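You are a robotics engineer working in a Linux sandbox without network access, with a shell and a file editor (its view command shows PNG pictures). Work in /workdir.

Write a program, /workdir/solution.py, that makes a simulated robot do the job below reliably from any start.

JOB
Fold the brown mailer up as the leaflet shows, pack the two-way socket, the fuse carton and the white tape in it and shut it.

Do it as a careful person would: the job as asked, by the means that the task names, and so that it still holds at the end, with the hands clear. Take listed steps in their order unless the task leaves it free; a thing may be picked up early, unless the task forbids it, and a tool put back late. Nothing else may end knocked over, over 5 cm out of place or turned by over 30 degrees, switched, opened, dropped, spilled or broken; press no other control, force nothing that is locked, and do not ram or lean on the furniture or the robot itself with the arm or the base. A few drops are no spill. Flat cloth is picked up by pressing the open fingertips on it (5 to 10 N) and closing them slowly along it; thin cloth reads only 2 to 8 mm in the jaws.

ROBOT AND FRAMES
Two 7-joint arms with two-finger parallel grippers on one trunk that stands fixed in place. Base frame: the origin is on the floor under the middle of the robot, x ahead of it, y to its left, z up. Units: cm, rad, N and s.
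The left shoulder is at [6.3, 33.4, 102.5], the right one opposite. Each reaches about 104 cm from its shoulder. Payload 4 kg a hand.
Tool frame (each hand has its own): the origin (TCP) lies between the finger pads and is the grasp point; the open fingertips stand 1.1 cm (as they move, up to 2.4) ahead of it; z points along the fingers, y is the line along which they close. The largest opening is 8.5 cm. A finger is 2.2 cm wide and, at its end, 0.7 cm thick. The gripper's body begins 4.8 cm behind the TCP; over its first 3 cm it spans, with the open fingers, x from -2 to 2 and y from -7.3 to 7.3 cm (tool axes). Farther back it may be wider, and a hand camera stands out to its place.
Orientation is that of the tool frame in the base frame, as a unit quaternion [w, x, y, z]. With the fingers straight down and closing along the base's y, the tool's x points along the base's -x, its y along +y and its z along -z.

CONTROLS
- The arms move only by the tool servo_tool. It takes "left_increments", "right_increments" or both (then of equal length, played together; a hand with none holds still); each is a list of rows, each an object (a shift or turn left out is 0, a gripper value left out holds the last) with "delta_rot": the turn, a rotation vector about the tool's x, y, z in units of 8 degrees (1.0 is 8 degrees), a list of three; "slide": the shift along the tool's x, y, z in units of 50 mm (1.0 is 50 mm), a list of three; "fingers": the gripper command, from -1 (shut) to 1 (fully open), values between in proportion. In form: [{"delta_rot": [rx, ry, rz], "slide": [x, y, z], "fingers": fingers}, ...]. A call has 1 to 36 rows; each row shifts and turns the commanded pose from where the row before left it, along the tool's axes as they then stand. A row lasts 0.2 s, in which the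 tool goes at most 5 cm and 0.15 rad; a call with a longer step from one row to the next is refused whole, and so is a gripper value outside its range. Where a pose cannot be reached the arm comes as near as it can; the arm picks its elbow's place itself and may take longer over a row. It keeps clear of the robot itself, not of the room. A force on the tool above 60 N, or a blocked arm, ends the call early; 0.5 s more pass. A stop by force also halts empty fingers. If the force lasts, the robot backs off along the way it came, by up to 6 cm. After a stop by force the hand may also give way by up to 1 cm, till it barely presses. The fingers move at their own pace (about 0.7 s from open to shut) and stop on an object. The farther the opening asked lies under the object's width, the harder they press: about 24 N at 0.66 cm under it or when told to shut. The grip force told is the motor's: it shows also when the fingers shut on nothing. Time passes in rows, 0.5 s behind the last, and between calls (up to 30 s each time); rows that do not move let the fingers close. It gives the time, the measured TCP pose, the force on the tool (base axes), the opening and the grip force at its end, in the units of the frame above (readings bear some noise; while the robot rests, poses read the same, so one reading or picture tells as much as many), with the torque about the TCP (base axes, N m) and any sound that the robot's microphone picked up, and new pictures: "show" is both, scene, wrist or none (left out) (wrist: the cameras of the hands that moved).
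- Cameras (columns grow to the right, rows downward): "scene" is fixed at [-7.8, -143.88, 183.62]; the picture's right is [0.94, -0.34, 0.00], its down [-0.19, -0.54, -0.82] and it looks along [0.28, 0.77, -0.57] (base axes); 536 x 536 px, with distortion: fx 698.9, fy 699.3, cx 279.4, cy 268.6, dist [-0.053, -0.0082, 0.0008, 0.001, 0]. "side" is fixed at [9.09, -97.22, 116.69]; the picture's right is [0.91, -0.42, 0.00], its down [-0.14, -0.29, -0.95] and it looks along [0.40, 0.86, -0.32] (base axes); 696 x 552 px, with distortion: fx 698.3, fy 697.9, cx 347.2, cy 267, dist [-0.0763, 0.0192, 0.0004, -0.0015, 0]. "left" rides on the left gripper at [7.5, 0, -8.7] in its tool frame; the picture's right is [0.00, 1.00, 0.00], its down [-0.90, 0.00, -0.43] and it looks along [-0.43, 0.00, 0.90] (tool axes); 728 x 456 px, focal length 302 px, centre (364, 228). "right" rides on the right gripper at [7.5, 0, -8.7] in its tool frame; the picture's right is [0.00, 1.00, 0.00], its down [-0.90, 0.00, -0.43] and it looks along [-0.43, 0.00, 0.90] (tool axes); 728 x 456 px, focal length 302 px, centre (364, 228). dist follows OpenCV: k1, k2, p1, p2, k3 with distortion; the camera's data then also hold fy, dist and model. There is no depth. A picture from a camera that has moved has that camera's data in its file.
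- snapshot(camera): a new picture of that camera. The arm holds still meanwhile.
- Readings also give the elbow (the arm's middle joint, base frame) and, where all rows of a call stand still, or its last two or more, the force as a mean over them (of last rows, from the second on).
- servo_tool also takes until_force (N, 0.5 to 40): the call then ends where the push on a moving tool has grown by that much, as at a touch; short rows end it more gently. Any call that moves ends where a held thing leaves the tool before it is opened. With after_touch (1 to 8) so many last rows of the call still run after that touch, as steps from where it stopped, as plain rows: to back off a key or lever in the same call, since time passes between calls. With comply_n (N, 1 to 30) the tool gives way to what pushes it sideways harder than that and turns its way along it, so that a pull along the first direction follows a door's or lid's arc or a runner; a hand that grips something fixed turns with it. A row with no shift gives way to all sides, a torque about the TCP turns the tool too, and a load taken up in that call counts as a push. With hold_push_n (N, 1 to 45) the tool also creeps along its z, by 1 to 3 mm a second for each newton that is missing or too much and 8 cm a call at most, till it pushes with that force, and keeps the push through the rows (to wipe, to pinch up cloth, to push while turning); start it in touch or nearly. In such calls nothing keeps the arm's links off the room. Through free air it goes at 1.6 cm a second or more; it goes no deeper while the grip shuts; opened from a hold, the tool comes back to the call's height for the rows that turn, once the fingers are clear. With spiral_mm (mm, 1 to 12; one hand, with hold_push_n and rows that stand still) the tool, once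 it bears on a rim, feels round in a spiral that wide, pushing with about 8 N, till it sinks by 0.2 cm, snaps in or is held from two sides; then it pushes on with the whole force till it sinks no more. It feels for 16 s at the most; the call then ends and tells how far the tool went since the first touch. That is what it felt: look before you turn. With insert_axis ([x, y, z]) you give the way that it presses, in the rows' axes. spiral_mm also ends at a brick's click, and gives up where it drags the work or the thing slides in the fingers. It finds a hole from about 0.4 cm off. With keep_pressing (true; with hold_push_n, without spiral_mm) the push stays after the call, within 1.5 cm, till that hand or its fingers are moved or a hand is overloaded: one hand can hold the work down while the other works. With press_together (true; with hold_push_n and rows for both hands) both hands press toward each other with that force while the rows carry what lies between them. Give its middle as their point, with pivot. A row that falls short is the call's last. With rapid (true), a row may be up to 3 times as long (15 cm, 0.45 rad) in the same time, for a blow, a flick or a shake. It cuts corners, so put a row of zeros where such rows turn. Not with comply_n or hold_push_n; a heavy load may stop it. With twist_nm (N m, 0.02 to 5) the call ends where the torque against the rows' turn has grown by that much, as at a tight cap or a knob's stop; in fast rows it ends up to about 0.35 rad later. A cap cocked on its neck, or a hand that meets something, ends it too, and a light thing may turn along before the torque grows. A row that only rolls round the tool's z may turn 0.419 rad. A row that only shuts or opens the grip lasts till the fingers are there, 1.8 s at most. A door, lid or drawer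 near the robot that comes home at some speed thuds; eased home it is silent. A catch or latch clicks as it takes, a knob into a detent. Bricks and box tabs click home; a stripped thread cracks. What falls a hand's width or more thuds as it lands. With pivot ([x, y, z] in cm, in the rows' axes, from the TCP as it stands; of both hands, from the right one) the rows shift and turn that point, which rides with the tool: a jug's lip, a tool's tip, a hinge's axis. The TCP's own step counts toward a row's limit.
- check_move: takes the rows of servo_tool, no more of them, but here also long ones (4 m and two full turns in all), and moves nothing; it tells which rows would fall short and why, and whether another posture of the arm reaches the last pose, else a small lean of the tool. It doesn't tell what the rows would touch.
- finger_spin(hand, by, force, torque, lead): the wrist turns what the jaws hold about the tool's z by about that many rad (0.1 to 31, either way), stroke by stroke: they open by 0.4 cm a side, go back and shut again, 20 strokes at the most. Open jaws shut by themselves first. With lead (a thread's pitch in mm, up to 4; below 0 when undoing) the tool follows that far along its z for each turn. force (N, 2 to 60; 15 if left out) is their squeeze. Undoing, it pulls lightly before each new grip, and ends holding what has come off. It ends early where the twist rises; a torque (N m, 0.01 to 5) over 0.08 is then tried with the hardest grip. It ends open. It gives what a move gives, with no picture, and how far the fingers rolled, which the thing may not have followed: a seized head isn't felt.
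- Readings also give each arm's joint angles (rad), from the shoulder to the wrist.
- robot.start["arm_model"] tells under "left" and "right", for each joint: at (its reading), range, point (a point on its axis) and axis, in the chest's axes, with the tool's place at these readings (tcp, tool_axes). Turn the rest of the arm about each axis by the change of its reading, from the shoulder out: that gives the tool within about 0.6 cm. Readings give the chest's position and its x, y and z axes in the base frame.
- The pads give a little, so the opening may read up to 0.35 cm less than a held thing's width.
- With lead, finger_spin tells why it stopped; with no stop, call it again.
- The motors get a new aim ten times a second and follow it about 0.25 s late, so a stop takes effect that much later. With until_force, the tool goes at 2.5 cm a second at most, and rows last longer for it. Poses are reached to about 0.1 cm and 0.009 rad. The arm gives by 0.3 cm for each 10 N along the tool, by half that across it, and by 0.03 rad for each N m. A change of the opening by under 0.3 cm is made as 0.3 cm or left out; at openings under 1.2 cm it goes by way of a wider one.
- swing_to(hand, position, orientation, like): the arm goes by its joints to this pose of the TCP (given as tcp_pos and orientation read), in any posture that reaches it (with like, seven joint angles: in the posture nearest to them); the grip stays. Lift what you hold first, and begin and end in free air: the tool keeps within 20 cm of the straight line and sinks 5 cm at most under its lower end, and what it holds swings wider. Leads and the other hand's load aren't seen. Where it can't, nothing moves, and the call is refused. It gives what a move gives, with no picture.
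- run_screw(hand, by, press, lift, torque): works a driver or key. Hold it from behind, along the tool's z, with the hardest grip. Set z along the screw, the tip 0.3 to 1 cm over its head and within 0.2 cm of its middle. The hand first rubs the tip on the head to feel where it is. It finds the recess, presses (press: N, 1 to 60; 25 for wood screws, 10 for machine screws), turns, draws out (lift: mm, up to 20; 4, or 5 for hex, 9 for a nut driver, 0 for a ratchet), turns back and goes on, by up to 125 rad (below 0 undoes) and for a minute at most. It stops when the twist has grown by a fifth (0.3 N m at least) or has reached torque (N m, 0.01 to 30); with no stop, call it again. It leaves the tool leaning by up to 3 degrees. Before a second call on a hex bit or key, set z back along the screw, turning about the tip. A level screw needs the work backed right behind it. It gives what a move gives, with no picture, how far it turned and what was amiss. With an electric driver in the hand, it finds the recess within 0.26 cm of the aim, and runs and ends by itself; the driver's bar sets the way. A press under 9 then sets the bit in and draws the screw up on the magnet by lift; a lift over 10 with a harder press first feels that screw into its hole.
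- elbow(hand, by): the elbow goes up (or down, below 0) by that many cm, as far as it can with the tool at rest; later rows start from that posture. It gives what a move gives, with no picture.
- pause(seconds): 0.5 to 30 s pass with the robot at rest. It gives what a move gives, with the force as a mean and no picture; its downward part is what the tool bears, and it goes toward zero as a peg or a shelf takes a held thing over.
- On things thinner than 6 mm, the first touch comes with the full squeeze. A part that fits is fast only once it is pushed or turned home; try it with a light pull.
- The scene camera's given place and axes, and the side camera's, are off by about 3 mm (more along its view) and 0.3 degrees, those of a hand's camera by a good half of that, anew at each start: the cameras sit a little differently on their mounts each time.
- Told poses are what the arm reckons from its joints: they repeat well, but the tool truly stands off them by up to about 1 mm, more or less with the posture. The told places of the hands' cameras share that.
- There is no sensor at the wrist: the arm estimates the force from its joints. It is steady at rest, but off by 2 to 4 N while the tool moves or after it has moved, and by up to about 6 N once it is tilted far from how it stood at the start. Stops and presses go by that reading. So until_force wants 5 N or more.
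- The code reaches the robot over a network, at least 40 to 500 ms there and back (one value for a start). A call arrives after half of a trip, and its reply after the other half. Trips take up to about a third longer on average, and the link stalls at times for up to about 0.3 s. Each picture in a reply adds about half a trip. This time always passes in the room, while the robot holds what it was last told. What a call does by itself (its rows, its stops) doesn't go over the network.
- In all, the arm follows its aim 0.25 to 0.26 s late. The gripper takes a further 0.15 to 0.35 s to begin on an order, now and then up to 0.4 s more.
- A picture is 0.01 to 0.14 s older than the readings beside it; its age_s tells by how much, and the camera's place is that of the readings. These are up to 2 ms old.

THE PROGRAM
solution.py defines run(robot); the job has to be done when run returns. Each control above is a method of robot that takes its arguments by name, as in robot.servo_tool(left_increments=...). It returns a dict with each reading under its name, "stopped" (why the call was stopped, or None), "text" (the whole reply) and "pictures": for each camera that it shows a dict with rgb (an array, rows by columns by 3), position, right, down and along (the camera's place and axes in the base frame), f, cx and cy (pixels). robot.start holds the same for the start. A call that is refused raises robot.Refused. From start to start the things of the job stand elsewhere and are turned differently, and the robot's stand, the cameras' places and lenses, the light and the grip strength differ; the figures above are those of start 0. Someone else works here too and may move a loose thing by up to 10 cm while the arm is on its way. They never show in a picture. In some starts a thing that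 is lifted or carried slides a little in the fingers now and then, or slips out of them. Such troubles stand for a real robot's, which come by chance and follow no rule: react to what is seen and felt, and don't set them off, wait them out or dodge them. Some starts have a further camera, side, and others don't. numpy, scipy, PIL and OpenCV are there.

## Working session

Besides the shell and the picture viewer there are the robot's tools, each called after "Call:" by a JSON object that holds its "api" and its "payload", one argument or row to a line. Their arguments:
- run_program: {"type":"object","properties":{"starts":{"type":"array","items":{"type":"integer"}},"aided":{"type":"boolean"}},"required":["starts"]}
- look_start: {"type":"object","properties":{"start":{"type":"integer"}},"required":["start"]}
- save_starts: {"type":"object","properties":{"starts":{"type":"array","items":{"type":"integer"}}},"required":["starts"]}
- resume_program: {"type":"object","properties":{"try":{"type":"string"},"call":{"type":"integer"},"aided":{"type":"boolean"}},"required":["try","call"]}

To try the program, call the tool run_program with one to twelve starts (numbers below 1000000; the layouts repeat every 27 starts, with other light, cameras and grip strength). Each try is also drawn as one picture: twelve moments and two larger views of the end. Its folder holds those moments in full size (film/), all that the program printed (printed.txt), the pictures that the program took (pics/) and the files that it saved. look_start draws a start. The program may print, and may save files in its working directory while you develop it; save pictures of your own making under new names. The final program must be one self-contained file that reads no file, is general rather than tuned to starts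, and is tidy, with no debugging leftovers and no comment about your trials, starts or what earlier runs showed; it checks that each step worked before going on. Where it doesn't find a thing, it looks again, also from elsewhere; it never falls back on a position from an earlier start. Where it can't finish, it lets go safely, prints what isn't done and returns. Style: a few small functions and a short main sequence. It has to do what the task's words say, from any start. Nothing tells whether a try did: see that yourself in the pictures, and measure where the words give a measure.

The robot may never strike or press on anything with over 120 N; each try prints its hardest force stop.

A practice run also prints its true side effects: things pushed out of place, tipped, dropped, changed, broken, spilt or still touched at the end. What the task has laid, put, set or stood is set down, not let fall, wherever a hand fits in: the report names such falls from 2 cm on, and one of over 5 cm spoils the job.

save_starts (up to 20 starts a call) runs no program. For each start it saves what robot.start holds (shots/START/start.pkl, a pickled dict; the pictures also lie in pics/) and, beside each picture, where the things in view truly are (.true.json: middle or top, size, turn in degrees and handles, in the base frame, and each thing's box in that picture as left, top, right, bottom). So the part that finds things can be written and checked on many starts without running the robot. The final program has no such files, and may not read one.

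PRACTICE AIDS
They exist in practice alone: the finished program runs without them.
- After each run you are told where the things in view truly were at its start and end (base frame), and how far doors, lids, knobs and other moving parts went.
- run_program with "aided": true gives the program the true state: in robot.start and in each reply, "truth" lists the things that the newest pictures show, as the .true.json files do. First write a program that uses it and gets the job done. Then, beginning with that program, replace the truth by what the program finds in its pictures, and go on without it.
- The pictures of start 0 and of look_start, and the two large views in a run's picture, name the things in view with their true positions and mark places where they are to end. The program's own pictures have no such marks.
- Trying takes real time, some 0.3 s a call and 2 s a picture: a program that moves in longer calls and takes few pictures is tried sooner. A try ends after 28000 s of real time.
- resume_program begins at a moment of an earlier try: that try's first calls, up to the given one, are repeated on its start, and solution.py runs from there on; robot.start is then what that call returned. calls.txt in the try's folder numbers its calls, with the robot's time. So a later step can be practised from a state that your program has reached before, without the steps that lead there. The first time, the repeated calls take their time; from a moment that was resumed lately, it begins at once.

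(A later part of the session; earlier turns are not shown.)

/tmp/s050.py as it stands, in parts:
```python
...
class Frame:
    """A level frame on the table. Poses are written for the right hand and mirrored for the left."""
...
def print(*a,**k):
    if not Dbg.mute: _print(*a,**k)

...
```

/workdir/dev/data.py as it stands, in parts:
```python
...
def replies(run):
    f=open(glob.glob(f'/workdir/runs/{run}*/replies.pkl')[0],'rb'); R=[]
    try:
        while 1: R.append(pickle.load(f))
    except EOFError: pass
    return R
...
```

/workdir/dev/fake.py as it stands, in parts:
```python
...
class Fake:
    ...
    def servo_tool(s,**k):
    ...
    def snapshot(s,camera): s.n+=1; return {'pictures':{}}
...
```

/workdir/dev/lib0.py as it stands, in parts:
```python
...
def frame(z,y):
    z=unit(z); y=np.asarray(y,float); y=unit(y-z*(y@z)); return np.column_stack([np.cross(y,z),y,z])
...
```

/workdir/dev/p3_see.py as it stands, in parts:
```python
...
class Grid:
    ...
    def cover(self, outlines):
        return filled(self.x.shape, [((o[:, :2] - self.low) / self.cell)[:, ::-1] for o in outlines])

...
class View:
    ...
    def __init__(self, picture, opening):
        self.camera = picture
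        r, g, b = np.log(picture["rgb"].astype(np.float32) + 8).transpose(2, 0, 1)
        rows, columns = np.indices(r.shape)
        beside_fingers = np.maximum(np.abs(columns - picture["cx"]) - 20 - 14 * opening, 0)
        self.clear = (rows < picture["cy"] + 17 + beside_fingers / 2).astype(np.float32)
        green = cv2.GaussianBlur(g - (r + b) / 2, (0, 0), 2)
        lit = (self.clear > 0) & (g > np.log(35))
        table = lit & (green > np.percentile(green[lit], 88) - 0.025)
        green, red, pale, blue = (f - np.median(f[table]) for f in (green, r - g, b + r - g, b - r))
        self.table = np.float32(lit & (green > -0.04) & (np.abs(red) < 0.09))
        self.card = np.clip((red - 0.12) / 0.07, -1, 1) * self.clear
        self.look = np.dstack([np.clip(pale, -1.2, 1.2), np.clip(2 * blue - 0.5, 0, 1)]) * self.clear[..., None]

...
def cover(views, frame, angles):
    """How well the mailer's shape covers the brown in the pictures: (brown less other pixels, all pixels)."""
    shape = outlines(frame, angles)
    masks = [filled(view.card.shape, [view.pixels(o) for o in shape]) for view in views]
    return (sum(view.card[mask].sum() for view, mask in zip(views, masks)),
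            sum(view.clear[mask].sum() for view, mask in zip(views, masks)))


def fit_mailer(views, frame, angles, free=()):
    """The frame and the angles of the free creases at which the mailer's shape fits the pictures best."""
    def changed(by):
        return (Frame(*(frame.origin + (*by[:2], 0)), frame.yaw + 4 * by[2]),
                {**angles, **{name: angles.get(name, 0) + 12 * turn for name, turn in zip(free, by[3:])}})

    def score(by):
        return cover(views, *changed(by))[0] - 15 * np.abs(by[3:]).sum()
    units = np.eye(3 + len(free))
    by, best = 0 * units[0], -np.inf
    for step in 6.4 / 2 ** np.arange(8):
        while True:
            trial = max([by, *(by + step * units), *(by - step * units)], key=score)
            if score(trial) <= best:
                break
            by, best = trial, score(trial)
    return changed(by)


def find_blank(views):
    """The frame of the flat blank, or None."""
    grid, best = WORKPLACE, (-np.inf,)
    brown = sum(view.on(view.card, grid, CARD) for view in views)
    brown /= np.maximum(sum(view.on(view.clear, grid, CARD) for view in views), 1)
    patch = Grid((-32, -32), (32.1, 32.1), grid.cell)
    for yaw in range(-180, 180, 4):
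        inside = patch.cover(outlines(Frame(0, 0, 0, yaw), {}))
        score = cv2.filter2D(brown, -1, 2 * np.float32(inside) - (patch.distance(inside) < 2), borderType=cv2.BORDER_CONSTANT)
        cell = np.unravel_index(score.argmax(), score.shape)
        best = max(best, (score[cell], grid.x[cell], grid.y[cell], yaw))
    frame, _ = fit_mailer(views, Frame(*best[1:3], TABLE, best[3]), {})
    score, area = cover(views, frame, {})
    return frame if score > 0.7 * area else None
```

```bash
cd /workdir; cat dev/mk dev/dry dev/fake.py dev/show.py dev/offline.py dev/looks.py dev/ev.py dev/data.py dev/sheet.py; cat /tmp/e5.py; ls runs | tail -12; cat runs/050_start4/printed.txt
```

```text
#!/bin/bash
# usage: [R="'017_start1',12"] mk files...
cd /workdir/dev; cat "$@" > ../solution.py
cat >> ../solution.py <<F

RESUME=(${R})
_run=run
def run(robot):
    robot=Replay(robot); note(robot.start)
    try: _run(robot)
    except SystemExit: pass
F
python3 -m py_compile ../solution.py
#!/bin/bash
python3 /workdir/dev/fake.py ${1:-1} | sed 's/[lr]\/[a-z]*:\(-0.[01]\|0.[0-7]\)(\(pad\|fing\).) //g; s/[lr]\/[a-z]*:\(1\.[0-9]\|0\.[89]\)([a-z+-]*) //g; s/HANDS:\(1\.[2-9]\|2\..\)([^)]*)//' | awk 'NF>1'
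"""dry run: python3 dev/fake.py START  (runs solution.py against ideal kinematics, prints clearances)"""
import sys,pickle,json,glob,os,numpy as np,importlib.util
from scipy.spatial import ConvexHull,cKDTree
from scipy.spatial.transform import Rotation as Rot
os.chdir('/tmp')
sp=importlib.util.spec_from_file_location('S','/workdir/solution.py'); S=importlib.util.module_from_spec(sp); sp.loader.exec_module(S)
def surf(P,d=0.35):
    P=np.array(P,float); H=ConvexHull(P); o=[]
    for a,b,c in P[H.simplices]:
        n=int(max(np.linalg.norm(b-a),np.linalg.norm(c-a),np.linalg.norm(c-b))/d)+1
        i,j=np.mgrid[:n+1,:n+1]; m=i+j<=n
        o.append(a+np.outer(i[m]/n,b-a)+np.outer(j[m]/n,c-a))
    o=np.vstack(o); return o[np.unique(np.round(o/(d*0.7)),axis=0,return_index=True)[1]]
def link(pts,r,hx):
    return [(x,y+r*np.cos(t),z+r*np.sin(t)) for y,z in pts for t in np.arange(8)*np.pi/4 for x in (-hx,hx)]
def cyl(r,z0,z1): return [(r*np.cos(t),r*np.sin(t),z) for t in np.arange(16)*np.pi/8 for z in (z0,z1)]
CACHE={}
def hand(w):
    w=round(w*4)/4
    if w in CACHE: return CACHE[w]
    Z=13.84; th=np.arcsin((w/2+0.75-1.32)/5.75); py,pz=1.32+5.75*np.sin(th),6.09+5.75*np.cos(th); tip=pz+4.45
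    da=np.radians(40.06)-th-np.radians(6.7); cy,cz=3.06+3.17*np.cos(da),5.49+3.17*np.sin(da)
    parts={}
    for s,n in ((1,'+'),(-1,'-')):
        M=np.array([1,s,1])
        parts['pad'+n]=np.array([(x,y,z) for x in (-1.1,1.1) for y in (w/2,w/2+0.65) for z in (tip,tip-3.75)])*M
        parts['fing'+n]=np.array(link([(py,pz),(py+1.8,pz-0.65)],0.6,1.35)+[(x,y,tip-0.65) for x in (-0.8,0.8) for y in (w/2+0.6,w/2+1.22)])*M
        parts['coup'+n]=np.array(link([(py+1.8,pz-0.65),(cy,cz)],0.62,1.35))*M
        parts['driv'+n]=np.array(link([(3.06,5.49),(cy,cz)],0.65,1.35))*M
        parts['knuck'+n]=np.array(link([(1.32,6.09),(py,pz)],0.6,1.95))*M
    parts['base']=cyl(3.75,-1,3)+[(x,y,z) for x in (-3,3) for y in (-4.2,4.2) for z in (4,6.3)]+[(x,y,7.5) for x in (-1.9,1.9) for y in (-2,2)]
    parts['wrist']=cyl(4.6,-21,-1)
    Rc=Rot.from_euler('y',-25.5,degrees=True).as_matrix()
    parts['cam']=[np.array([7.5,0,Z-8.7])+Rc@np.array([x,y,z]) for x in (-2.1,2.1) for y in (-2.1,2.1) for z in (0,-2.4)]+[(3.5,y,1) for y in (-1,1)]
    parts['vis']=[(x,y,z) for x in (3,7.2) for y in (-4.5,4.5) for z in (-1.5,-4.5)]
    P=[surf(v,0.2 if k[:3] in('pad','fin') else 0.35 if k not in('wrist','vis') else 0.7)-[0,0,Z] for k,v in parts.items()]
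    N=np.concatenate([[k]*len(p) for k,p in zip(parts,P)]); CACHE[w]=np.vstack(P),N
    return CACHE[w]
def panel_cloud(angles):
    import cv2
    out={}
    for n,(_,_,_,o) in S.PANELS.items():
        o=np.array(o,np.float32); g=np.mgrid[o[:,0].min():o[:,0].max():0.2,o[:,1].min():o[:,1].max():0.2].reshape(2,-1).T
        g=g[[cv2.pointPolygonTest(o,(float(a),float(b)),False)>=0 for a,b in g]]
        e=np.vstack([np.linspace(a,b,int(np.linalg.norm(b-a)/0.2)+2) for a,b in zip(o,np.roll(o,-1,0))])
        out[n]=np.vstack([g,e])
    return out
FLAT=panel_cloud({})
FROM=int(os.environ.get('FROM',0))
TO=int(os.environ.get('TO',9999))
LOW=[]
def where():
    import traceback
    return '>'.join(f"{f.name}{f.lineno if i==0 else ''}" for i,f in enumerate([f for f in traceback.extract_stack() if f.filename.endswith('solution.py') and f.name not in('run','dmove','move','go','both','call','g')]))
class Fake:
    class Refused(Exception): pass
    def __init__(s,n):
        s.start=pickle.load(open(f'/workdir/shots/{n}/start.pkl','rb')); s.t=0
        s.K={k:S.Kinematics(s.start,k) for k in S.HANDS}; s.q={k:s.K[k].at.copy() for k in S.HANDS}
        s.T={k:list(S.read_tool(s.start,k)) for k in S.HANDS}; s.w={k:8.5 for k in S.HANDS}; s.n=0; s.key=None
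        t=[x for f in glob.glob(f'/workdir/shots/{n}/pics/*.true.json') for x in (lambda t:t if isinstance(t,list) else t['things'])(json.load(open(f)))]
        s.start['truth']=[x for x in t if 'now' not in x]
    def reply(s):
        r={'stopped':None,'text':'','t':s.t,'pictures':{}}
        for k,h in S.HANDS.items():
            r.update({h+'_tcp_pos':s.T[k][0],h+'_orientation':np.roll(Rot.from_matrix(s.T[k][1]).as_quat(),1),h+'_force':[0,0,0],h+"_width":max(s.w[k],3.7),h+'_joint angles':s.q[k],h+'_grip_force':0})
        return r
    def follow(s,k):
        K,q=s.K[k],s.q[k]; tcp,tool=s.T[k]
        for i in range(12):
            at,ax,pts,axes=K.forward(q); e=np.r_[(tcp-at)/30,Rot.from_matrix(tool@ax.T).as_rotvec()]
            if np.linalg.norm(e)<2e-3: break
            J=np.vstack([np.cross(axes,at-pts).T/30,axes.T]); q=np.clip(q+J.T@np.linalg.solve(J@J.T+1e-3*np.eye(6),e),*K.limits.T)
        s.q[k]=q; return np.linalg.norm(e)
    def panels(s):
        A=S.Dbg.angles; b=S.Dbg.box; key=(repr(A),tuple(b.origin) if b else 0)
        if key!=s.key:
            s.key=key; s.trees={}
            if b:
                for n in S.PANELS:
                    P=S.folded(n,A,FLAT[n])
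                    if P[:,2].max()>0.5: s.trees[n]=cKDTree(b.points(P))
        return s.trees
    def check(s,moving,best):
        C={}
        for k in S.HANDS:
            P,N=hand(s.w[k]); C[k]=P@s.T[k][1].T+s.T[k][0],N
        for k in S.HANDS: LOW.append((s.n,C[k][0][C[k][0][:,2]<75.0]))
        def put(key,d,info):
            if d<best.get(key,(1e9,))[0]: best[key]=(d,info)
        d,i=cKDTree(C[1][0]).query(C[-1][0],distance_upper_bound=2.5); j=d.argmin()
        if d[j]<2.5: put('HANDS',d[j],f"l.{C[-1][1][j]}/r.{C[1][1][i[j]]}")
        for k in S.HANDS:
            P,N=C[k]; m=np.array([n[:3] not in('pad','fin') for n in N]); h=S.HANDS[k][0]
            j=P[m,2].argmin()
            if P[m,2][j]<73: put(h+'/table',P[m,2][j]-72,N[m][j])
            for n,t in s.panels().items():
                d,_=t.query(P,distance_upper_bound=1.2); j=d.argmin()
                if d[j]<1.2: put(h+'/'+(n if isinstance(n,str) else 'rl'[n[1]<0]+n[0].replace(' ','')),d[j]-0.15,N[j])
    def servo_tool(s,**k):
        R={side:k[h+'_increments'] for side,h in S.HANDS.items() if h+'_increments' in k}; best={}; n=len(list(R.values())[0]); bad={}
        for i in range(n):
            for side,rows in R.items():
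                r=rows[i]; p,A=s.T[side]; sl=np.array(r['slide'])*5; ro=np.radians(np.array(r['delta_rot'])*8)
                if np.linalg.norm(sl)>5 or np.linalg.norm(ro)>(0.419 if np.hypot(*ro[:2])<1e-6 else 0.15): print('ROW TOO LONG',sl,ro)
                s.T[side]=[p+A@sl,A@Rot.from_rotvec(ro).as_matrix()]; s.w[side]=(r["fingers"]+1)*4.25
                e=s.follow(side); m=np.minimum(s.q[side]-s.K[side].limits[:,0],s.K[side].limits[:,1]-s.q[side])
                if e>0.01 or m.min()<0.12: bad[S.HANDS[side][0]]=f"j{m.argmin()+1}={s.q[side][m.argmin()]:.2f}"+(' UNREACHED' if e>0.01 else '')
            if FROM<=s.n<=TO and (i%max(1,n//6)==0 or i==n-1): s.check(R,best)
        s.t+=0.2*n+0.7; s.n+=1
        if best or bad: print(f"#{s.n}:{where()}",*[f"{k}:{v[0]:.1f}({v[1]})" for k,v in best.items()],bad or '')
        return s.reply()
    def swing_to(s,hand,position,orientation,like):
        k=1 if hand=='right' else -1; s.q[k]=np.array(like); s.T[k]=[np.array(position),Rot.from_quat(np.roll(orientation,-1)).as_matrix()]; s.n+=1; s.t+=8
        return s.reply()
    def snapshot(s,camera): s.n+=1; return {'pictures':{}}
    def pause(s,seconds): s.n+=1; s.t+=seconds; return s.reply()
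if __name__=='__main__':
    f=Fake(int(sys.argv[1])); S.Dbg.mute=True; S.Dbg.dry=True; S.note(f.start); 
    try: S._run(f)
    except SystemExit: pass
    print('time',f.t,'calls',f.n); pickle.dump(LOW,open('/tmp/low.pkl','wb'))
import sys
exec(open('/workdir/dev/ev.py').read())
R=replies(sys.argv[1]); a,b=int(sys.argv[2]),int(sys.argv[3]); hs=sys.argv[4] if len(sys.argv)>4 else 'lr'
for i in range(a,b+1):
    r=R[i]; o=[]
    for s,h in HANDS.items():
        if h[0] in hs and h+'_tcp_pos' in r:
            tcp,ax=read_tool(r,s); w=r[h+'_width']; tip=tcp+ax[:,2]*tip_ahead(w); j=tip+ax[:,1]*w/2*s
            o.append(f"{h[0]} tip{tip-(0,0,72)} jaw{j-(0,0,72)} w{w} F{np.array(r[h+'_force'])}")
    if o: print(i,r['t'],*o,(r['stopped'] or '')[:60])
    if len(sys.argv)>5:
        print('      ',*[f"{''.join(w[0] for w in t['name'].split()[2:])}={t['now']:.0f}" if 'now' in t else f"M{t['centre'][:2]}{t['yaw']}" for t in r.get('truth',[]) if any(t['name'].endswith(k) for k in sys.argv[5].split(','))])
"""offline replay of a run: python3 dev/offline.py RUN SOL  -> /tmp/log_RUN.pkl with (n, where, told, measured, force)"""
import sys,pickle,glob,importlib.util,traceback,numpy as np,os
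sys.path.insert(0,'/workdir/dev'); from data import replies
os.chdir('/tmp')
sp=importlib.util.spec_from_file_location('S',sys.argv[2]); S=importlib.util.module_from_spec(sp); sp.loader.exec_module(S)
R=replies(sys.argv[1]); LOG=[]; A=[]
_i=S.Arms.__init__
def init(s,r): _i(s,r); A.append(s)
S.Arms.__init__=init
class Rb:
    class Refused(Exception): pass
    start=R[0]; n=0
    def __getattr__(s,name):
        def call(**k):
            s.n+=1
            if s.n>=len(R): raise SystemExit
            r=R[s.n]; S.note(r); S.Dbg.n=s.n
            if 'refused' in r: raise s.Refused()
            if name in('servo_tool','pause'):
                a=A[0]; old=a.reply; a.reply=r
                w='>'.join(f"{f.name}{f.lineno if i==0 else ''}" for i,f in enumerate([f for f in traceback.extract_stack() if f.filename==sys.argv[2] and f.name not in('run','dmove','move','go','both','call','g')]))
                LOG.append((s.n,w,{k:v.copy() for k,v in a.told.items()},{k:a.measured(k) for k in a.told},r,[h for h in S.HANDS if S.HANDS[h]+'_increments' in k])); a.reply=old
            return r
        return call
S.Dbg.mute=True
try: S._run(Rb())
except SystemExit: pass
for l in LOG: l[4].pop('pictures',None)
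pickle.dump(LOG,open(f'/tmp/log_{sys.argv[1]}.pkl','wb'))
"""collect looks of runs: list of (run,label,views,truth frame,truth angles)"""
exec(open('/workdir/dev/ev.py').read())
import re
def key(n):
    w=n.split(); s={'left':-1,'right':1}.get(w[0]); n=' '.join(w[1:]) if s else n
    n={'front wall':'front','back wall':'back','tuck flap':'tuck','lid wing':'wing','outer wall':'outer','inner wall':'inner','wall top':'top'}.get(n,n)
    return (n,s) if s else n
def looks(run):
    R=replies(run); out=[]
    for m in re.finditer(r'#(\d+) LOOK (\w+)',open(glob.glob(f'/workdir/runs/{run}*/printed.txt')[0]).read()):
        n=int(m[1]); A={}; M=None
        for r in R[:n+12]:
            for t in r.get('truth',[]):
                if 'now' in t and t['name'].startswith('brown') and (r['t']<=R[n]['t'] if 't' in r else True): A[key(t['name'][13:])]=t['now']
        for r in R[:n]:
            for t in r.get('truth',[]):
                if t['name']=='brown mailer': M=Frame(*t['centre'][:2],72,t['yaw'])
        V=[View(c,0) for r in R[n-2:n] for k,c in r['pictures'].items()]
        out.append((run,m[2],V,M,A))
    return out
import sys,time; sys.path.insert(0,'/workdir/dev')
from data import *
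exec(''.join(open('/workdir/dev/'+f).read() for f in('p1_motion.py','p2_model.py','p3_see.py')))
np.set_printoptions(precision=2,suppress=True,linewidth=200)
import pickle,glob
def replies(run):
    f=open(glob.glob(f'/workdir/runs/{run}*/replies.pkl')[0],'rb'); R=[]
    try:
        while 1: R.append(pickle.load(f))
    except EOFError: pass
    return R
def wrist(R): return [(n,c) for r in R[1:] for n,c in r.get('pictures',{}).items() if n in('left','right')]
def truth(R):
    T={}
    for r in R:
        for t in r.get('truth',[]): T.setdefault(t['name'],t)
    return T
"""sheet.py RUN PATTERN N x0 y0 x1 y1 scale: the last N pictures, cropped, side by side -> /tmp/a.png"""
import sys,glob,cv2,numpy as np
run,pat,n=sys.argv[1],sys.argv[2],int(sys.argv[3]); F=sorted(glob.glob(f'/workdir/runs/{run}*/pics/*{pat}.png'))[-n:]
I=[cv2.imread(f) for f in F]
if len(sys.argv)>4:
    x0,y0,x1,y1=map(int,sys.argv[4:8]); k=float(sys.argv[8]); I=[cv2.resize(i[y0:y1,x0:x1],None,fx=k,fy=k,interpolation=cv2.INTER_CUBIC) for i in I]
per=max(1,1500//I[0].shape[1]); per=min(per,len(I))
while len(I)%per: I.append(I[0]*0)
cv2.imwrite('/tmp/a.png',np.vstack([np.hstack(I[i:i+per]) for i in range(0,len(I),per)])); print([f.split('/')[-1] for f in F])
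exec(open('/workdir/dev/looks.py').read())
E={};EXP={}
def add(l,d,free): E.update(d); EXP[l]=(dict(E),free)
add('flat',{},[])
add('front',{'front':89,('front ear',1):-20,('front ear',-1):-20},['front'])
add('back',{'back':88,('back ear',1):-22,('back ear',-1):-22,('wing',-1):14},['front','back','lid'])
add('rears',{('front ear',1):89,('back ear',1):87},['front','lid',('front ear',1),('back ear',1)])
add('lears',{('front ear',-1):87,('back ear',-1):87,('wing',-1):-4,'lid':-12},['front','lid',('front ear',-1),('back ear',-1)])
add('rside',{('outer',1):90,('top',1):90,('inner',1):90},['lid',('outer',1),('top',1),('inner',1)])
add('lside',{('outer',-1):90,('top',-1):90,('inner',-1):90,'front':90,'back':90},['lid',('outer',-1),('top',-1),('inner',-1)])
add('packed',{},['lid'])
add('shut',{'lid':90,'tuck':90,('wing',1):92,('wing',-1):92},['lid','tuck'])
for run in sys.argv[1:]:
  for run,lab,V,M,A in looks(run):
    a,free=EXP[lab]; t0=time.time(); f,g=fit_mailer(V,Frame(*(M.origin+(0.4,-0.3,0)),M.yaw+1),a,free); c=cover(V,f,g)
    print(run,lab,(f.origin-M.origin)[:2],f'{f.yaw-M.yaw:.1f} {c[0]/c[1]:.2f}',*[f"{n if isinstance(n,str) else n[0]}={g[n]:.0f}/{A.get(n,999):.0f}" for n in free],f'{time.time()-t0:.0f}s')
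046_start7
046_start9
047_start0
047_start13
047_start7
048_start0
048_start4
049_start0
049_start4
050_start0
050_start4
050_start7
#10 read_scene (53.9,-12.0,-103) e(0.05,-0.10,-0.6) edge 36 two-(47.9,-39.9,350) fuse(62.7,-35.2,310) whit(63.3,23.1,-10)
#10 find_spot -1 [54. 30.]
#17 pick left white tape True w=4.67
#30 read_scene (53.9,-12.0,-102) e(0.00,-0.15,-0.4) edge 36 two-(47.9,-39.9,350) fuse(62.8,-35.2,310) whit(53.7,29.7,-10)
#37 slide_blank (53.9,-12.0,-102)(44.4,-0.0,-90)(44.4,-0.0,-90)
#45 read_scene (44.6,-0.1,-90) e(-0.05,-0.10,-0.4) edge 36 two-(47.9,-40.0,350) fuse(62.7,-35.2,310) whit(53.6,29.7,-10)
#51 LOOK flat fit  e(-0.20,-0.15,-0.4) box  e(-0.20,-0.00,0.0) 0.97 M(0.0,0.0) y0 
prise -0.49
#80 LOOK front fit  e(-0.11,-0.25,0.4) box  e(-0.11,-0.00,0.0) 0.97 M(-0.0,0.6) y0 fw=89 lfe=-20 rfe=-20
prise -0.02
#120 LOOK back fit  e(-0.41,-0.17,0.2) box  e(0.09,0.08,0.0) 0.92 M(0.1,-0.1) y0 lbe=-23 lfe=-20 lwing=14 rbe=-23 rfe=-20
#144 LOOK rears fit  e(-0.11,-0.12,0.4) box  e(0.09,0.08,0.0) 0.98 M(0.1,-0.1) y0 lfe=-20 lwing=14 rbe=86 rfe=87
#177 LOOK lears fit  e(-0.11,-0.17,0.6) box  e(0.19,0.08,0.0) 0.95 M(0.1,-0.2) y0 lfe=86 lwing=-4 rbe=86 rfe=87
prise -0.08
#198  r e(0.03,0.09,0.40) F(2,-4,8) w0.96 l e(0.09,0.15,1.22) F(-4,-0,22) M(-0.2,0.1) riw=100 rwt=80 heard: click, click
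#212 LOOK rside fit  e(-0.16,-0.14,-0.4) box  e(-0.11,-0.14,0.0) 0.93 M(-0.2,0.1) y0 lbe=87 lfe=86 lwing=-4 rfe=90 riw=98 row=90 rwt=81
prise -0.03
#234  l e(-0.01,0.07,0.25) F(-3,-1,10) w0.96 r e(-0.11,0.05,1.14) F(3,-4,16) M(0.1,0.2) bw=89 liw=100 lwt=80 heard: click, click
#249 LOOK lside fit  e(-0.80,-0.27,0.0) box  e(-0.10,0.13,0.0) 0.87 M(0.2,8.2) y0 lfe=90 liw=100 lwing=-4 low=90 lwt=80 rbe=90 rfe=90 riw=98 row=90 rwt=81
#257 pick right two-way socket True w=3.71
two-way socket (array([5.75, 0.4 , 0.3 ]), np.int64(180))
#276 pick right fuse carton True w=4.00
fuse carton (array([-5.15,  0.6 ,  0.3 ]), np.int64(182))
#295 pick left white tape True w=4.56
white tape (array([0.15, 0.25, 0.3 ]), np.int64(-10))
#310 LOOK packed fit  e(-0.75,-0.27,0.2) box  e(-0.80,-0.27,0.0) 0.74 M(-0.3,0.8) y0 lbe=90 lfe=90 liw=100 lwing=-4 low=90 lwt=80 rfe=90 riw=99 row=90 rwt=81
#376 LOOK shut fit  e(-0.10,-0.17,1.0) box  e(-0.05,-0.27,0.2) 0.93 M(-0.3,0.1) y-0 lbe=90 lfe=90 liw=100 lwing=94 low=90 lwt=79 rfe=90 riw=99 rwing=90 row=90 rwt=80
t 1171.6
```

View /workdir/runs/050_start4/film.png

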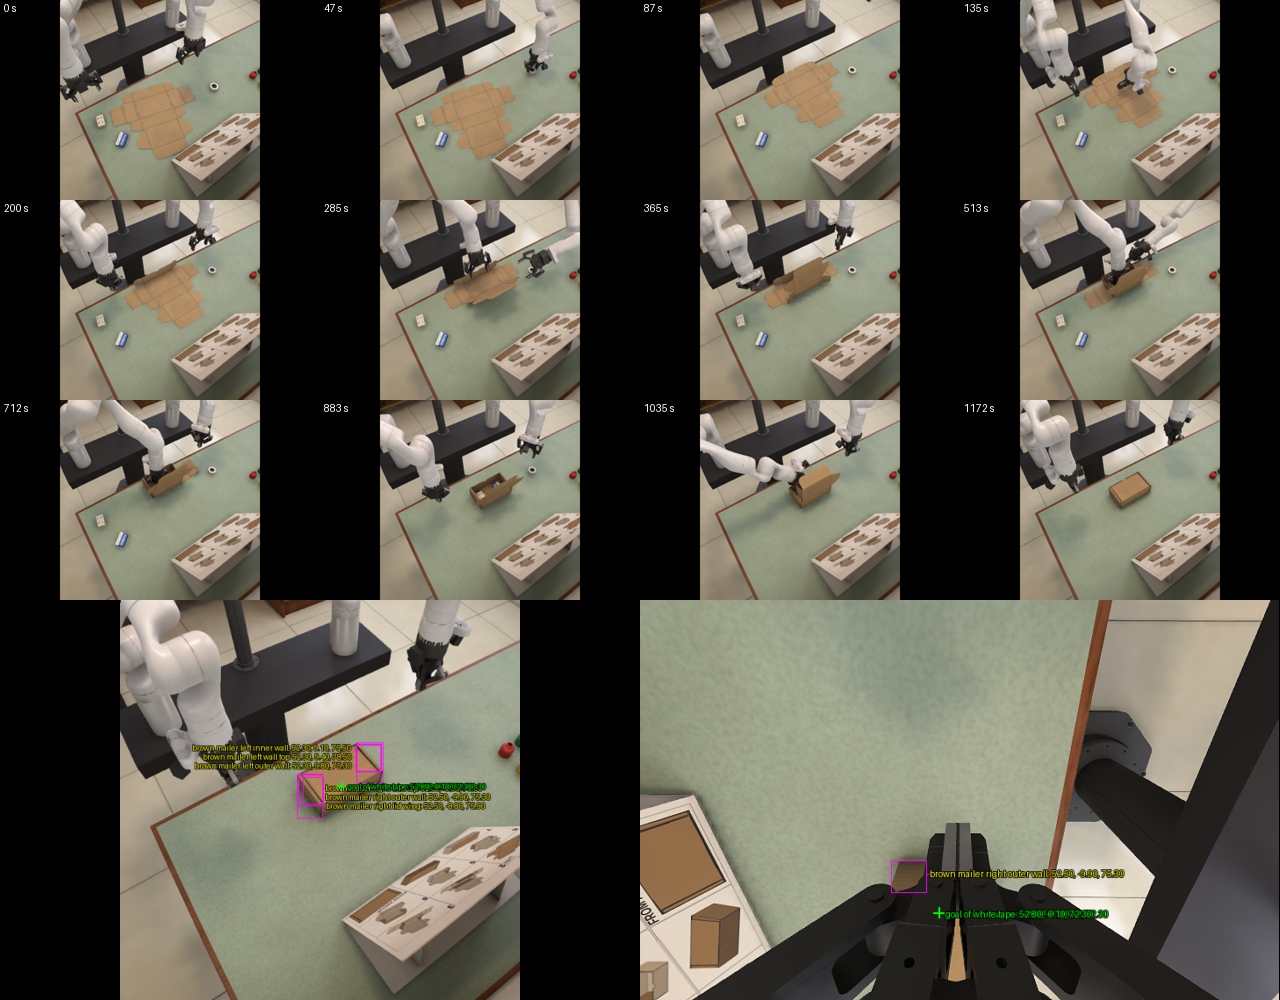

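```bash
cd /workdir; python3 - <<'E'
s=open('dev/p3_see.py').read()
s=s.replace("self.card = np.clip((red - 0.12) / 0.07, -1, 1) * self.clear","self.card = np.clip(np.minimum((red - 0.12) / 0.07, (0.38 - red) / 0.03), -1, 1) * self.clear")
a=s.index('def fit_mailer'); b=s.index('def find_blank')
s=s[:a]+'''def fit_mailer(views, frame, angles, free=()):
    """The frame and the angles of the free creases at which the mailer's shape fits the pictures best."""
    def changed(by):
        return (Frame(*(frame.origin + (*by[:2], 0)), frame.yaw + 4 * by[2]),
                {**angles, **{name: angles.get(name, 0) + 12 * turn for name, turn in zip(free, by[3:])}})

    def score(by):
        return cover(views, *changed(by))[0] - 15 * np.abs(by[3:]).sum()
    units = np.eye(3 + len(free))
    by, best = 0 * units[0], -np.inf
    for step, ways in [(0.8, units), (0.4, units), (6.4, units[3:]), (3.2, units[3:]), (1.6, units[3:]),
                       *[(0.8 / 2 ** i, units) for i in range(5)]]:
        while True:
            top, trial = max(((score(b), b) for b in [by, *(by + step * ways), *(by - step * ways)]), key=lambda t: t[0])
            if top <= best:
                break
            by, best = trial, top
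    return changed(by)


'''+s[b:]
open('dev/p3_see.py','w').write(s)
E
python3 /tmp/e5.py 050_start4 050_start7 050_start0 049_start4 048_start4
```

```text
050_start4 flat [-0.15 -0.25] -0.2 0.97 0s
050_start4 front [-0.1 -0.3] 0.6 0.97 front=91/89 1s
050_start4 back [-0.2  -0.15] 0.6 0.96 front=84/89 back=88/91 lid=5/-0 1s
050_start4 rears [-0.1 -0.2] 0.6 0.96 front=79/82 lid=-10/-0 front ear=89/87 back ear=87/86 1s
050_start4 lears [-0.1 -0.2] 0.6 0.97 front=91/90 lid=-14/-14 front ear=87/86 back ear=87/87 1s
050_start4 rside [ 0.   -0.15] 0.2 0.97 lid=-12/-13 outer=92/90 top=90/81 inner=90/98 1s
050_start4 lside [ 0.   -0.25] 0.2 0.98 lid=-13/-13 outer=89/90 top=90/80 inner=90/100 1s
050_start4 packed [ 0.   -0.25] 0.2 0.83 lid=-13/-13 0s
050_start4 shut [-0.15 -0.2 ] 0.8 0.95 lid=90/91 tuck=90/89 1s
050_start7 flat [ 0.  -0.2] 0.6 0.97 0s
050_start7 front [ 0.05 -0.2 ] 0.0 0.97 front=90/88 1s
050_start7 back [ 0.  -0.1] 0.4 0.95 front=87/88 back=89/90 lid=3/-0 1s
050_start7 rears [ 0.05 -0.1 ] 0.8 0.97 front=82/81 lid=-10/-0 front ear=89/88 back ear=87/86 1s
050_start7 lears [ 0.1 -0.1] 1.2 0.98 front=90/89 lid=-12/-12 front ear=87/85 back ear=87/87 1s
050_start7 rside [-0.1 -0.1] 0.2 0.96 lid=-12/-12 outer=89/90 top=90/79 inner=90/100 1s
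050_start7 lside [-0.1 -0.1] 1.4 0.96 lid=-12/-12 outer=92/90 top=90/79 inner=90/100 1s
050_start7 packed [ 0.05 -0.15] 1.2 0.86 lid=-11/-12 0s
050_start7 shut [-0.05 -0.15] 1.4 0.88 lid=85/37 tuck=90/64 1s
050_start0 flat [-0.15 -0.35] -0.2 0.94 0s
050_start0 front [-0.1 -0.4] 0.2 0.94 front=90/89 1s
050_start0 back [-0.05 -0.3 ] 0.2 0.93 front=81/89 back=90/92 lid=4/-0 1s
050_start0 rears [-0.1  -0.15] 0.2 0.94 front=81/80 lid=-8/0 front ear=89/91 back ear=87/87 1s
050_start0 lears [-0.15 -0.15] 0.0 0.94 front=91/90 lid=-11/-14 front ear=87/86 back ear=87/86 1s
050_start0 rside [-0.2 -0.3] -0.6 0.93 lid=-12/-13 outer=71/12 top=169/1 inner=92/91 2s
050_start0 lside [ 0.05 -1.1 ] 1.0 0.68 lid=-62/-13 outer=83/90 top=101/79 inner=90/100 1s
050_start0 packed [ 0.  -0.7] 1.0 0.54 lid=-59/-13 1s
050_start0 shut [-0.05 -0.55] -0.4 0.85 lid=90/22 tuck=90/62 1s
049_start4 flat [-0.15 -0.25] -0.2 0.97 0s
049_start4 front [-0.2 -0.3] -0.4 0.97 front=91/90 1s
049_start4 back [-0.2 -0.2] -0.2 0.96 front=85/89 back=88/91 lid=4/-0 1s
049_start4 rears [-0.05 -0.2 ] 0.2 0.97 front=81/81 lid=-9/-0 front ear=89/91 back ear=87/86 1s
049_start4 lears [-0.1  -0.25] 0.4 0.97 front=90/90 lid=-13/-12 front ear=87/86 back ear=87/87 1s
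048_start4 flat [-0.15 -0.2 ] 0.0 0.97 0s
048_start4 front [-0.1 -0.2] 0.6 0.97 front=14/14 1s
048_start4 back [-0.2  -0.15] 0.6 0.95 front=14/14 back=88/93 lid=10/1 1s
048_start4 rears [-0.15 -0.25] 0.6 0.97 front=17/14 lid=-4/1 front ear=1/0 back ear=87/86 2s
048_start4 lears [-0.2  -0.25] 0.6 0.97 front=5/14 lid=-13/-16 front ear=3/0 back ear=87/85 2s
048_start4 rside [-0.45 -0.3 ] 0.2 0.97 lid=-16/-15 outer=4/0 top=309/-0 inner=39/0 3s
048_start4 lside [-0.7 -0.1] -1.0 0.97 lid=-29/-15 outer=-2/0 top=280/-0 inner=76/-0 3s
```

```bash
cd /workdir; ls runs/048_start0 runs/048_start0/film | head -40; grep -l "left the tool" runs/*/printed.txt; grep -h "left the tool" runs/*/printed.txt | cut -c1-260; tail -22 runs/048_start0/printed.txt | cut -c1-220
```

```text
runs/048_start0:
calls.txt
film
film.png
pics
printed.txt
replies.pkl
solution.py

runs/048_start0/film:
00_0s.png
01_45s.png
02_76s.png
03_118s.png
04_175s.png
05_255s.png
06_321s.png
07_458s.png
08_631s.png
09_825s.png
10_916s.png
11_1002s.png
runs/017_start1/printed.txt
runs/023_start1/printed.txt
runs/026_start1/printed.txt
runs/029_start1/printed.txt
runs/031_start1/printed.txt
runs/048_start0/printed.txt
  !! ['stopped in row 3 (right hand): the held thing left the tool; the commanded pose is now the measured one']
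  !! ['stopped in row 12 (right hand): the held thing left the tool; the commanded pose is now the measured one']
  !! ['stopped in row 4 (left hand): the held thing left the tool; the commanded pose is now the measured one']
  !! ['stopped in row 3 (right hand): the held thing left the tool; the commanded pose is now the measured one']
  !! ['stopped in row 10 (right hand): the held thing left the tool; the commanded pose is now the measured one']
  !! ['stopped in row 3 (right hand): the held thing left the tool; the commanded pose is now the measured one']
  !! ['stopped in row 1 (right hand): the held thing left the tool; the commanded pose is now the measured one']
  !! ['stopped in row 28 (right hand): the held thing left the tool; the commanded pose is now the measured one']
#37 pick left white tape True w=4.72
#50 read_scene (30.8,-16.2,-94) e(-0.20,-0.05,-0.6) edge 21 two-(55.3,-34.0,244) fuse(64.8,-31.8,78) whit(46.3,29.6,-10)
#57 slide_blank (30.8,-16.2,-94)(38.0,-0.0,-90)(38.0,-0.0,-90)
#65 read_scene (37.6,-0.1,-90) e(-0.15,-0.20,-0.4) edge 21 two-(55.3,-34.0,244) fuse(64.8,-31.8,78) whit(46.3,29.6,-10)
#71 LOOK flat fit  e(-0.10,-0.25,-0.8) box  e(0.30,-0.10,0.0) 0.94 M(0.0,0.0) y0 
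#100 LOOK front fit  e(-0.20,-0.25,-0.2) box  e(-0.20,-0.00,-1.0) 0.93 M(-0.0,0.2) y1 fw=90 lfe=-25 rfe=-25
#140 LOOK back fit  e(-0.95,-0.30,-1.0) box  e(0.00,0.20,-1.0) 0.85 M(0.2,-0.0) y1 lbe=-28 lfe=-25 lwing=14 rbe=-28 rfe=-25
#164 LOOK rears fit  e(-0.10,-0.20,0.2) box  e(0.00,0.20,-1.0) 0.95 M(0.2,-0.0) y1 lfe=-25 lwing=14 rbe=87 rfe=90
#197 LOOK lears fit  e(-0.10,-0.30,-0.2) box  e(0.10,0.20,-1.0) 0.88 M(0.2,-0.1) y1 lbe=85 lfe=88 lwing=-4 rfe=90
#232 LOOK rside fit  e(-0.20,-0.40,0.0) box  e(-0.50,-0.10,2.0) 0.83 M(-0.1,0.5) y-2 lfe=88 lwing=-4 rbe=88 rfe=89
#268 LOOK lside fit  e(0.00,-0.35,-0.6) box  e(1.70,-0.30,1.0) 0.97 M(-0.3,13.3) y-1 lbe=85 lfe=88 lwing=-4 rbe=87 rfe=89
#275 pick right two-way socket True w=3.67
two-way socket (array([5.24, 0.3 , 0.3 ]), np.int64(176))
#294 pick right fuse carton True w=4.00
  !! ['stopped in row 28 (right hand): the held thing left the tool; the commanded pose is now the measured one']
#309 pick right fuse carton False w=6.28
#322 pick right fuse carton False w=6.28
#335 pick right fuse carton False w=6.28
#348 pick right fuse carton False w=6.28
FAILED the fuse carton is not packed
snap M(-0.3,-0.0) y1 
t 1001.1
```

```bash
cd /workdir; python3 - <<'E'
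exec(open('/workdir/dev/ev.py').read())
import os
for d in sorted(glob.glob('runs/*/replies.pkl')):
    run=d.split('/')[1]
    R=replies(run)
    for i,r in enumerate(R):
        if r.get('stopped') and 'left the tool' in r['stopped']:
            h='right' if 'right hand' in r['stopped'] else 'left'
            print(run,i,r['t'],r['stopped'][:30],np.array(r[h+'_tcp_pos']),'w',r[h+'_width'],'prev',R[i-1].get('t'),R[i-1].get(h+'_tcp_pos'),R[i-1].get(h+'_width'))
R=replies('048_start0')
for i in range(290,300):
    r=R[i]; print(i,r.get('t'),r.get('right_tcp_pos'),r.get('right_width'),r.get('right_grip_force'),[ (t['centre'],t['yaw'],t['tilt']) for t in r.get('truth',[]) if t['name']=='fuse carton'])
print(R[295]['text'])
E
```

```text
023_start1 31 140.8 stopped in row 12 (right hand) [42.03  7.03 78.19] w 0.0 prev 137.1 [43.02, 7.0, 78.27] 1.01
026_start1 70 266.4 stopped in row 4 (left hand):  [44.35 12.03 79.73] w 3.95 prev 264.8 [44.38, 12.0, 74.46] 4.08
026_start1 86 338.0 stopped in row 3 (right hand): [44.3   7.89 78.86] w 4.01 prev 336.4 [44.29, 7.82, 74.49] 4.12
027_start1 70 266.4 stopped in row 4 (left hand):  [44.35 12.03 79.73] w 3.95 prev 264.8 [44.38, 12.0, 74.46] 4.08
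027_start1 86 338.0 stopped in row 3 (right hand): [44.3   7.89 78.86] w 4.01 prev 336.4 [44.29, 7.82, 74.49] 4.12
028_start1 70 266.4 stopped in row 4 (left hand):  [44.35 12.03 79.73] w 3.95 prev 264.8 [44.38, 12.0, 74.46] 4.08
028_start1 86 338.0 stopped in row 3 (right hand): [44.3   7.89 78.86] w 4.01 prev 336.4 [44.29, 7.82, 74.49] 4.12
029_start1 6 38.9 stopped in row 10 (right hand) [ 40.61 -16.16  74.86] w 2.96 prev 34.8 [40.56, -16.27, 85.9] 6.0
030_start1 6 38.9 stopped in row 10 (right hand) [ 40.61 -16.16  74.86] w 2.96 prev 34.8 [40.56, -16.27, 85.9] 6.0
031_start1 4 28.4 stopped in row 3 (right hand): [ 59.76 -17.68  76.39] w 2.32 prev 26.9 [58.1, -16.63, 76.13] 2.89
031_start1 123 457.6 stopped in row 1 (right hand): [43.23 -8.64 77.67] w 3.19 prev 456.2 [43.26, -8.49, 77.8] 3.19
032_start1 4 28.4 stopped in row 3 (right hand): [ 59.76 -17.68  76.39] w 2.32 prev 26.9 [58.1, -16.63, 76.13] 2.89
033_start1 4 28.4 stopped in row 3 (right hand): [ 59.76 -17.68  76.39] w 2.32 prev 26.9 [58.1, -16.63, 76.13] 2.89
040_start1 213 772.9 stopped in row 25 (left hand): [52.24 11.21 79.88] w 6.04 prev 766.6 [52.37, 11.12, 79.97] 6.08
040_start1 232 855.2 stopped in row 2 (right hand): [ 52.77 -12.72  80.52] w 6.59 prev 853.3 [52.59, -12.58, 80.25] 6.55
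041_start1 213 772.9 stopped in row 25 (left hand): [52.24 11.21 79.88] w 6.04 prev 766.6 [52.37, 11.12, 79.97] 6.08
043_start1 248 895.0 stopped in row 15 (left hand): [51.25  0.88 85.59] w 3.65 prev 890.0 [51.4, 0.82, 86.26] 5.28
044_start1 248 895.2 stopped in row 17 (left hand): [51.52  0.87 84.67] w 4.16 prev 890.1 [51.19, 0.83, 85.38] 6.88
045_start1 250 894.4 stopped in row 1 (left hand):  [51.58  0.82 84.73] w 4.12 prev None None None
048_start0 296 875.6 stopped in row 28 (right hand) [51.85  0.77 83.85] w 0.65 prev 869.3 [46.79, -23.94, 78.25] 4.0
049_start0 90 216.4 stopped in row 4 (left hand):  [41.57  1.59 78.69] w 8.47 prev 215.1 [41.67, 1.84, 73.7] 8.65
050_start0 147 406.3 stopped in row 1 (left hand):  [37.65  2.24 74.66] w 4.0 prev 404.3 [37.62, 2.16, 74.62] 4.15
050_start0 384 1147.0 stopped in row 6 (left hand):  [49.18  0.47 84.81] w 7.55 prev 1145.5 [49.62, 0.25, 83.86] 7.6
050_start4 229 730.1 stopped in row 28 (left hand): [44.13  8.64 77.72] w 2.85 prev 722.6 [43.63, 11.31, 83.15] 5.44
050_start7 410 1133.5 stopped in row 14 (left hand): [46.7  -0.05 85.06] w 8.44 prev 1130.3 [47.07, -0.31, 82.36] 8.28
290 None None None None [([64.7, -31.6, 72.9], 77.0, 0)]
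291 855.8 [64.65, -31.96, 77.8] 6.28 0.1 [([64.7, -31.6, 72.9], 77.0, 0)]
292 857.7 [64.68, -31.96, 74.92] 6.28 0.1 [([64.7, -31.6, 72.9], 77.0, 0)]
293 860.0 [64.65, -31.95, 75.53] 4.0 23.2 [([64.7, -31.7, 73.0], 78.0, 0)]
294 861.4 [64.67, -31.99, 78.25] 4.0 23.2 [([64.8, -31.7, 75.7], 78.0, 0)]
295 869.3 [46.79, -23.94, 78.25] 4.0 23.6 [([46.7, -24.3, 75.7], -110.0, 1)]
296 875.6 [51.85, 0.77, 83.85] 0.65 2.2 [([51.3, -1.9, 74.2], -2.0, 37)]
297 877.9 [51.79, 0.76, 93.53] 5.0 0.2 [([51.3, -1.9, 74.2], -2.0, 37)]
298 880.6 [47.53, -26.93, 86.33] 0.0 19.1 [([51.3, -1.9, 74.2], -2.0, 37)]
299 885.2 [47.94, -24.04, 112.33] 0.0 19.1 [([51.3, -1.9, 74.2], -2.0, 37)]
t: 869.3
left_tcp_pos: [49.87, 27.05, 94.82]
left_orientation: [0.001, 0.706, 0.708, 0.001]
left_force: [0.6, 2.7, -1.4]
left_torque: [-0.46, 0.15, 0.27]
left_width: 0.0
left_grip_force: 19.4
left_joint angles: [-0.239, 0.469, -0.543, 1.656, 0.269, 1.089, -1.957]
left_elbow: [24.11, 38.0, 140.1]
right_tcp_pos: [46.79, -23.94, 78.25]
right_orientation: [0.0, 0.82, 0.573, 0.002]
right_force: [-1.6, -0.5, -0.2]
right_torque: [0.29, -0.06, -0.01]
right_width: 4.0
right_grip_force: 23.6
right_joint angles: [-0.209, 0.757, -0.634, 1.932, 0.703, 0.681, 0.36]
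right_elbow: [33.9, -39.59, 133.3]
right joints allow a turn about the tool's z of: [5.061, -3.142]
chest position: [0.01, -0.0, 102.47]
chest axes: [[1.0, 0.0, 0.0], [0.0, 1.0, 0.0], [0.0, 0.0, 1.0]]
```

```bash
cd /workdir; python3 - <<'E'
exec(open('/workdir/dev/ev.py').read())
for run in ('050_start4','050_start7','050_start0','048_start0'):
    R=replies(run)
    for i,r in enumerate(R):
        if 'heard' in r.get('text',''): print(run,i,r['t'],[ (k,v) for k,v in r.items() if 'hear' in k or 'sound' in k],[l for l in r['text'].split('\n') if 'heard' in l])
print(list(R[295].keys()))
E
python3 dev/show.py 050_start4 192 204 lr "right wall top,right inner wall,right outer wall,mailer"
```

```text
050_start4 198 635.1 [('heard', 'click, click')] ['heard: click, click']
050_start4 234 745.9 [('heard', 'click, click')] ['heard: click, click']
050_start7 230 642.4 [('heard', 'click, click')] ['heard: click, click']
050_start7 265 740.2 [('heard', 'click, click')] ['heard: click, click']
050_start0 254 768.3 [('heard', 'click, click')] ['heard: click, click']
['stopped', 'text', 't', 'left_tcp_pos', 'left_orientation', 'left_force', 'left_torque', 'left_width', 'left_grip_force', 'left_joint angles', 'left_elbow', 'right_tcp_pos', 'right_orientation', 'right_force', 'right_torque', 'right_width', 'right_grip_force', 'right_joint angles', 'right_elbow', "right joints allow a turn about the tool's z of", 'chest position', 'chest axes', 'truth', 'pictures']
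192 608.7 r tip[ 44.12 -23.89   1.  ] jaw[ 44.12 -23.89   1.  ] w0.0 F[-1.2 -0.2 -2.3] l tip[44.25  3.28  0.24] jaw[44.25  3.28  0.24] w0.0 F[ 0.4  3.8 23.1] 
       M[44.8, 0.3]-90.0 riw=24 rwt=3 row=0
193 615.1 r tip[ 43.6  -10.16   9.45] jaw[44.19 -7.85 10.79] w5.47 F[-0.6  0.4 -0.7] l tip[44.25  3.28  0.24] jaw[44.25  3.28  0.24] w0.0 F[ 0.3  3.6 23.3] 
       M[44.8, 0.3]-90.0 riw=44 rwt=12 row=77
194 621.5 r tip[44.13 -8.57  3.43] jaw[44.14 -7.27  3.43] w2.59 F[-1.   0.5  2. ] l tip[44.25  3.28  0.24] jaw[44.25  3.28  0.24] w0.0 F[ 0.3  3.6 23.5] 
       M[44.8, 0.3]-90.0 rwt=12 riw=137 row=90
195 625.2 r tip[44.64 -9.16  3.27] jaw[44.65 -8.51  3.27] w1.31 F[-2.   3.8 -2.3] l tip[44.26  3.27  0.24] jaw[44.26  3.27  0.24] w0.0 F[ 0.4  3.1 23.4] 
       M[44.8, 0.3]-90.0 rwt=43 riw=129 row=90
196 626.9 r tip[44.74 -9.43  3.22] jaw[44.74 -8.89  3.21] w1.09 F[-1.4  0.4  0.7] l tip[44.13  3.14 10.32] jaw[44.13  3.14 10.32] w0.0 F[1.9 2.6 2.1] 
       M[44.8, 0.1]-89.0 rwt=53 riw=124 row=90
197 630.2 r tip[44.75 -9.41  3.15] jaw[44.75 -8.96  3.15] w0.91 F[-3.2  0.8 -0.3] l tip[47.85 -9.7   8.18] jaw[47.85 -9.7   8.18] w0.0 F[0.8 1.8 1.1] 
       M[44.9, 0.2]-90.0 rwt=59 riw=121 row=90
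198 635.1 r tip[44.78 -9.47  2.9 ] jaw[44.78 -8.99  2.9 ] w0.96 F[-4.4 -1.7  8.2] l tip[47.84 -9.72  6.92] jaw[47.84 -9.72  6.92] w0.0 F[-0.1  4.2 21.7] 
       M[45.0, 0.2]-90.0 rwt=80 riw=100 row=90
199 639.9 r tip[44.79 -9.46  2.89] jaw[44.79 -8.98  2.89] w0.96 F[-4.3 -1.6  7.9] l tip[47.76 -9.31  6.9 ] jaw[47.76 -9.31  6.9 ] w0.0 F[-1.8  4.  22.8] 
       M[45.0, 0.2]-90.0 rwt=81 riw=100 row=90
200 642.7 r tip[44.81 -9.46  2.87] jaw[44.81 -8.98  2.87] w0.96 F[-3.9 -1.6  7.6] l tip[47.79 -9.31  6.88] jaw[47.79 -9.31  6.88] w0.0 F[-1.3  3.8 22.4] 
       M[45.0, 0.2]-90.0 rwt=82 riw=98 row=90
201 645.6 r tip[44.82 -9.42  2.86] jaw[44.82 -8.94  2.86] w0.96 F[-4.  -0.9  8.2] l tip[42.98  3.05 12.05] jaw[42.98  3.05 12.05] w0.0 F[1.5 3.1 1.1] 
       M[45.0, 0.2]-90.0 riw=98 rwt=82 row=90
202 646.6 r tip[44.84 -9.41  2.99] jaw[44.84 -8.93  2.99] w0.96 F[-1.4  1.5 -2.1] l tip[42.97  3.04 12.05] jaw[42.97  3.04 12.05] w0.0 F[1.4 3.  0.7] 
       M[45.0, 0.2]-90.0 riw=98 rwt=82 row=90
203 648.4 r tip[44.85 -9.4   3.04] jaw[44.85 -7.89  3.05] w3.01 F[-2.2  1.  -2. ] l tip[42.97  3.04 12.04] jaw[42.97  3.04 12.04] w0.0 F[1.5 3.  0.7] 
       M[45.0, 0.2]-90.0 rwt=81 riw=98 row=90
204 651.1 r tip[43.01 -9.45 10.01] jaw[43.02 -7.94 10.01] w3.01 F[-1.8  2.2 -0.9] l tip[42.96  3.04 12.05] jaw[42.96  3.04 12.05] w0.0 F[ 1.1  2.8 -0.3] 
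       M[45.0, 0.2]-90.0 rwt=81 riw=98 row=90
```

```bash
cd /workdir; cp solution.py /tmp/sol_prev.py; cat dev/p1_motion.py > solution.py; cat >> solution.py <<'E'

def run(robot):
    for c in ('right','scene'): robot.snapshot(camera=c)
    robot.servo_tool(right_increments=[{"slide":[0,0,-0.5],"fingers":0.4}]*2)
    r=robot.snapshot(camera='right')
    print([t for t in r['truth'] if 'mailer' not in t['name']])
E
```

```text
(no output)
```

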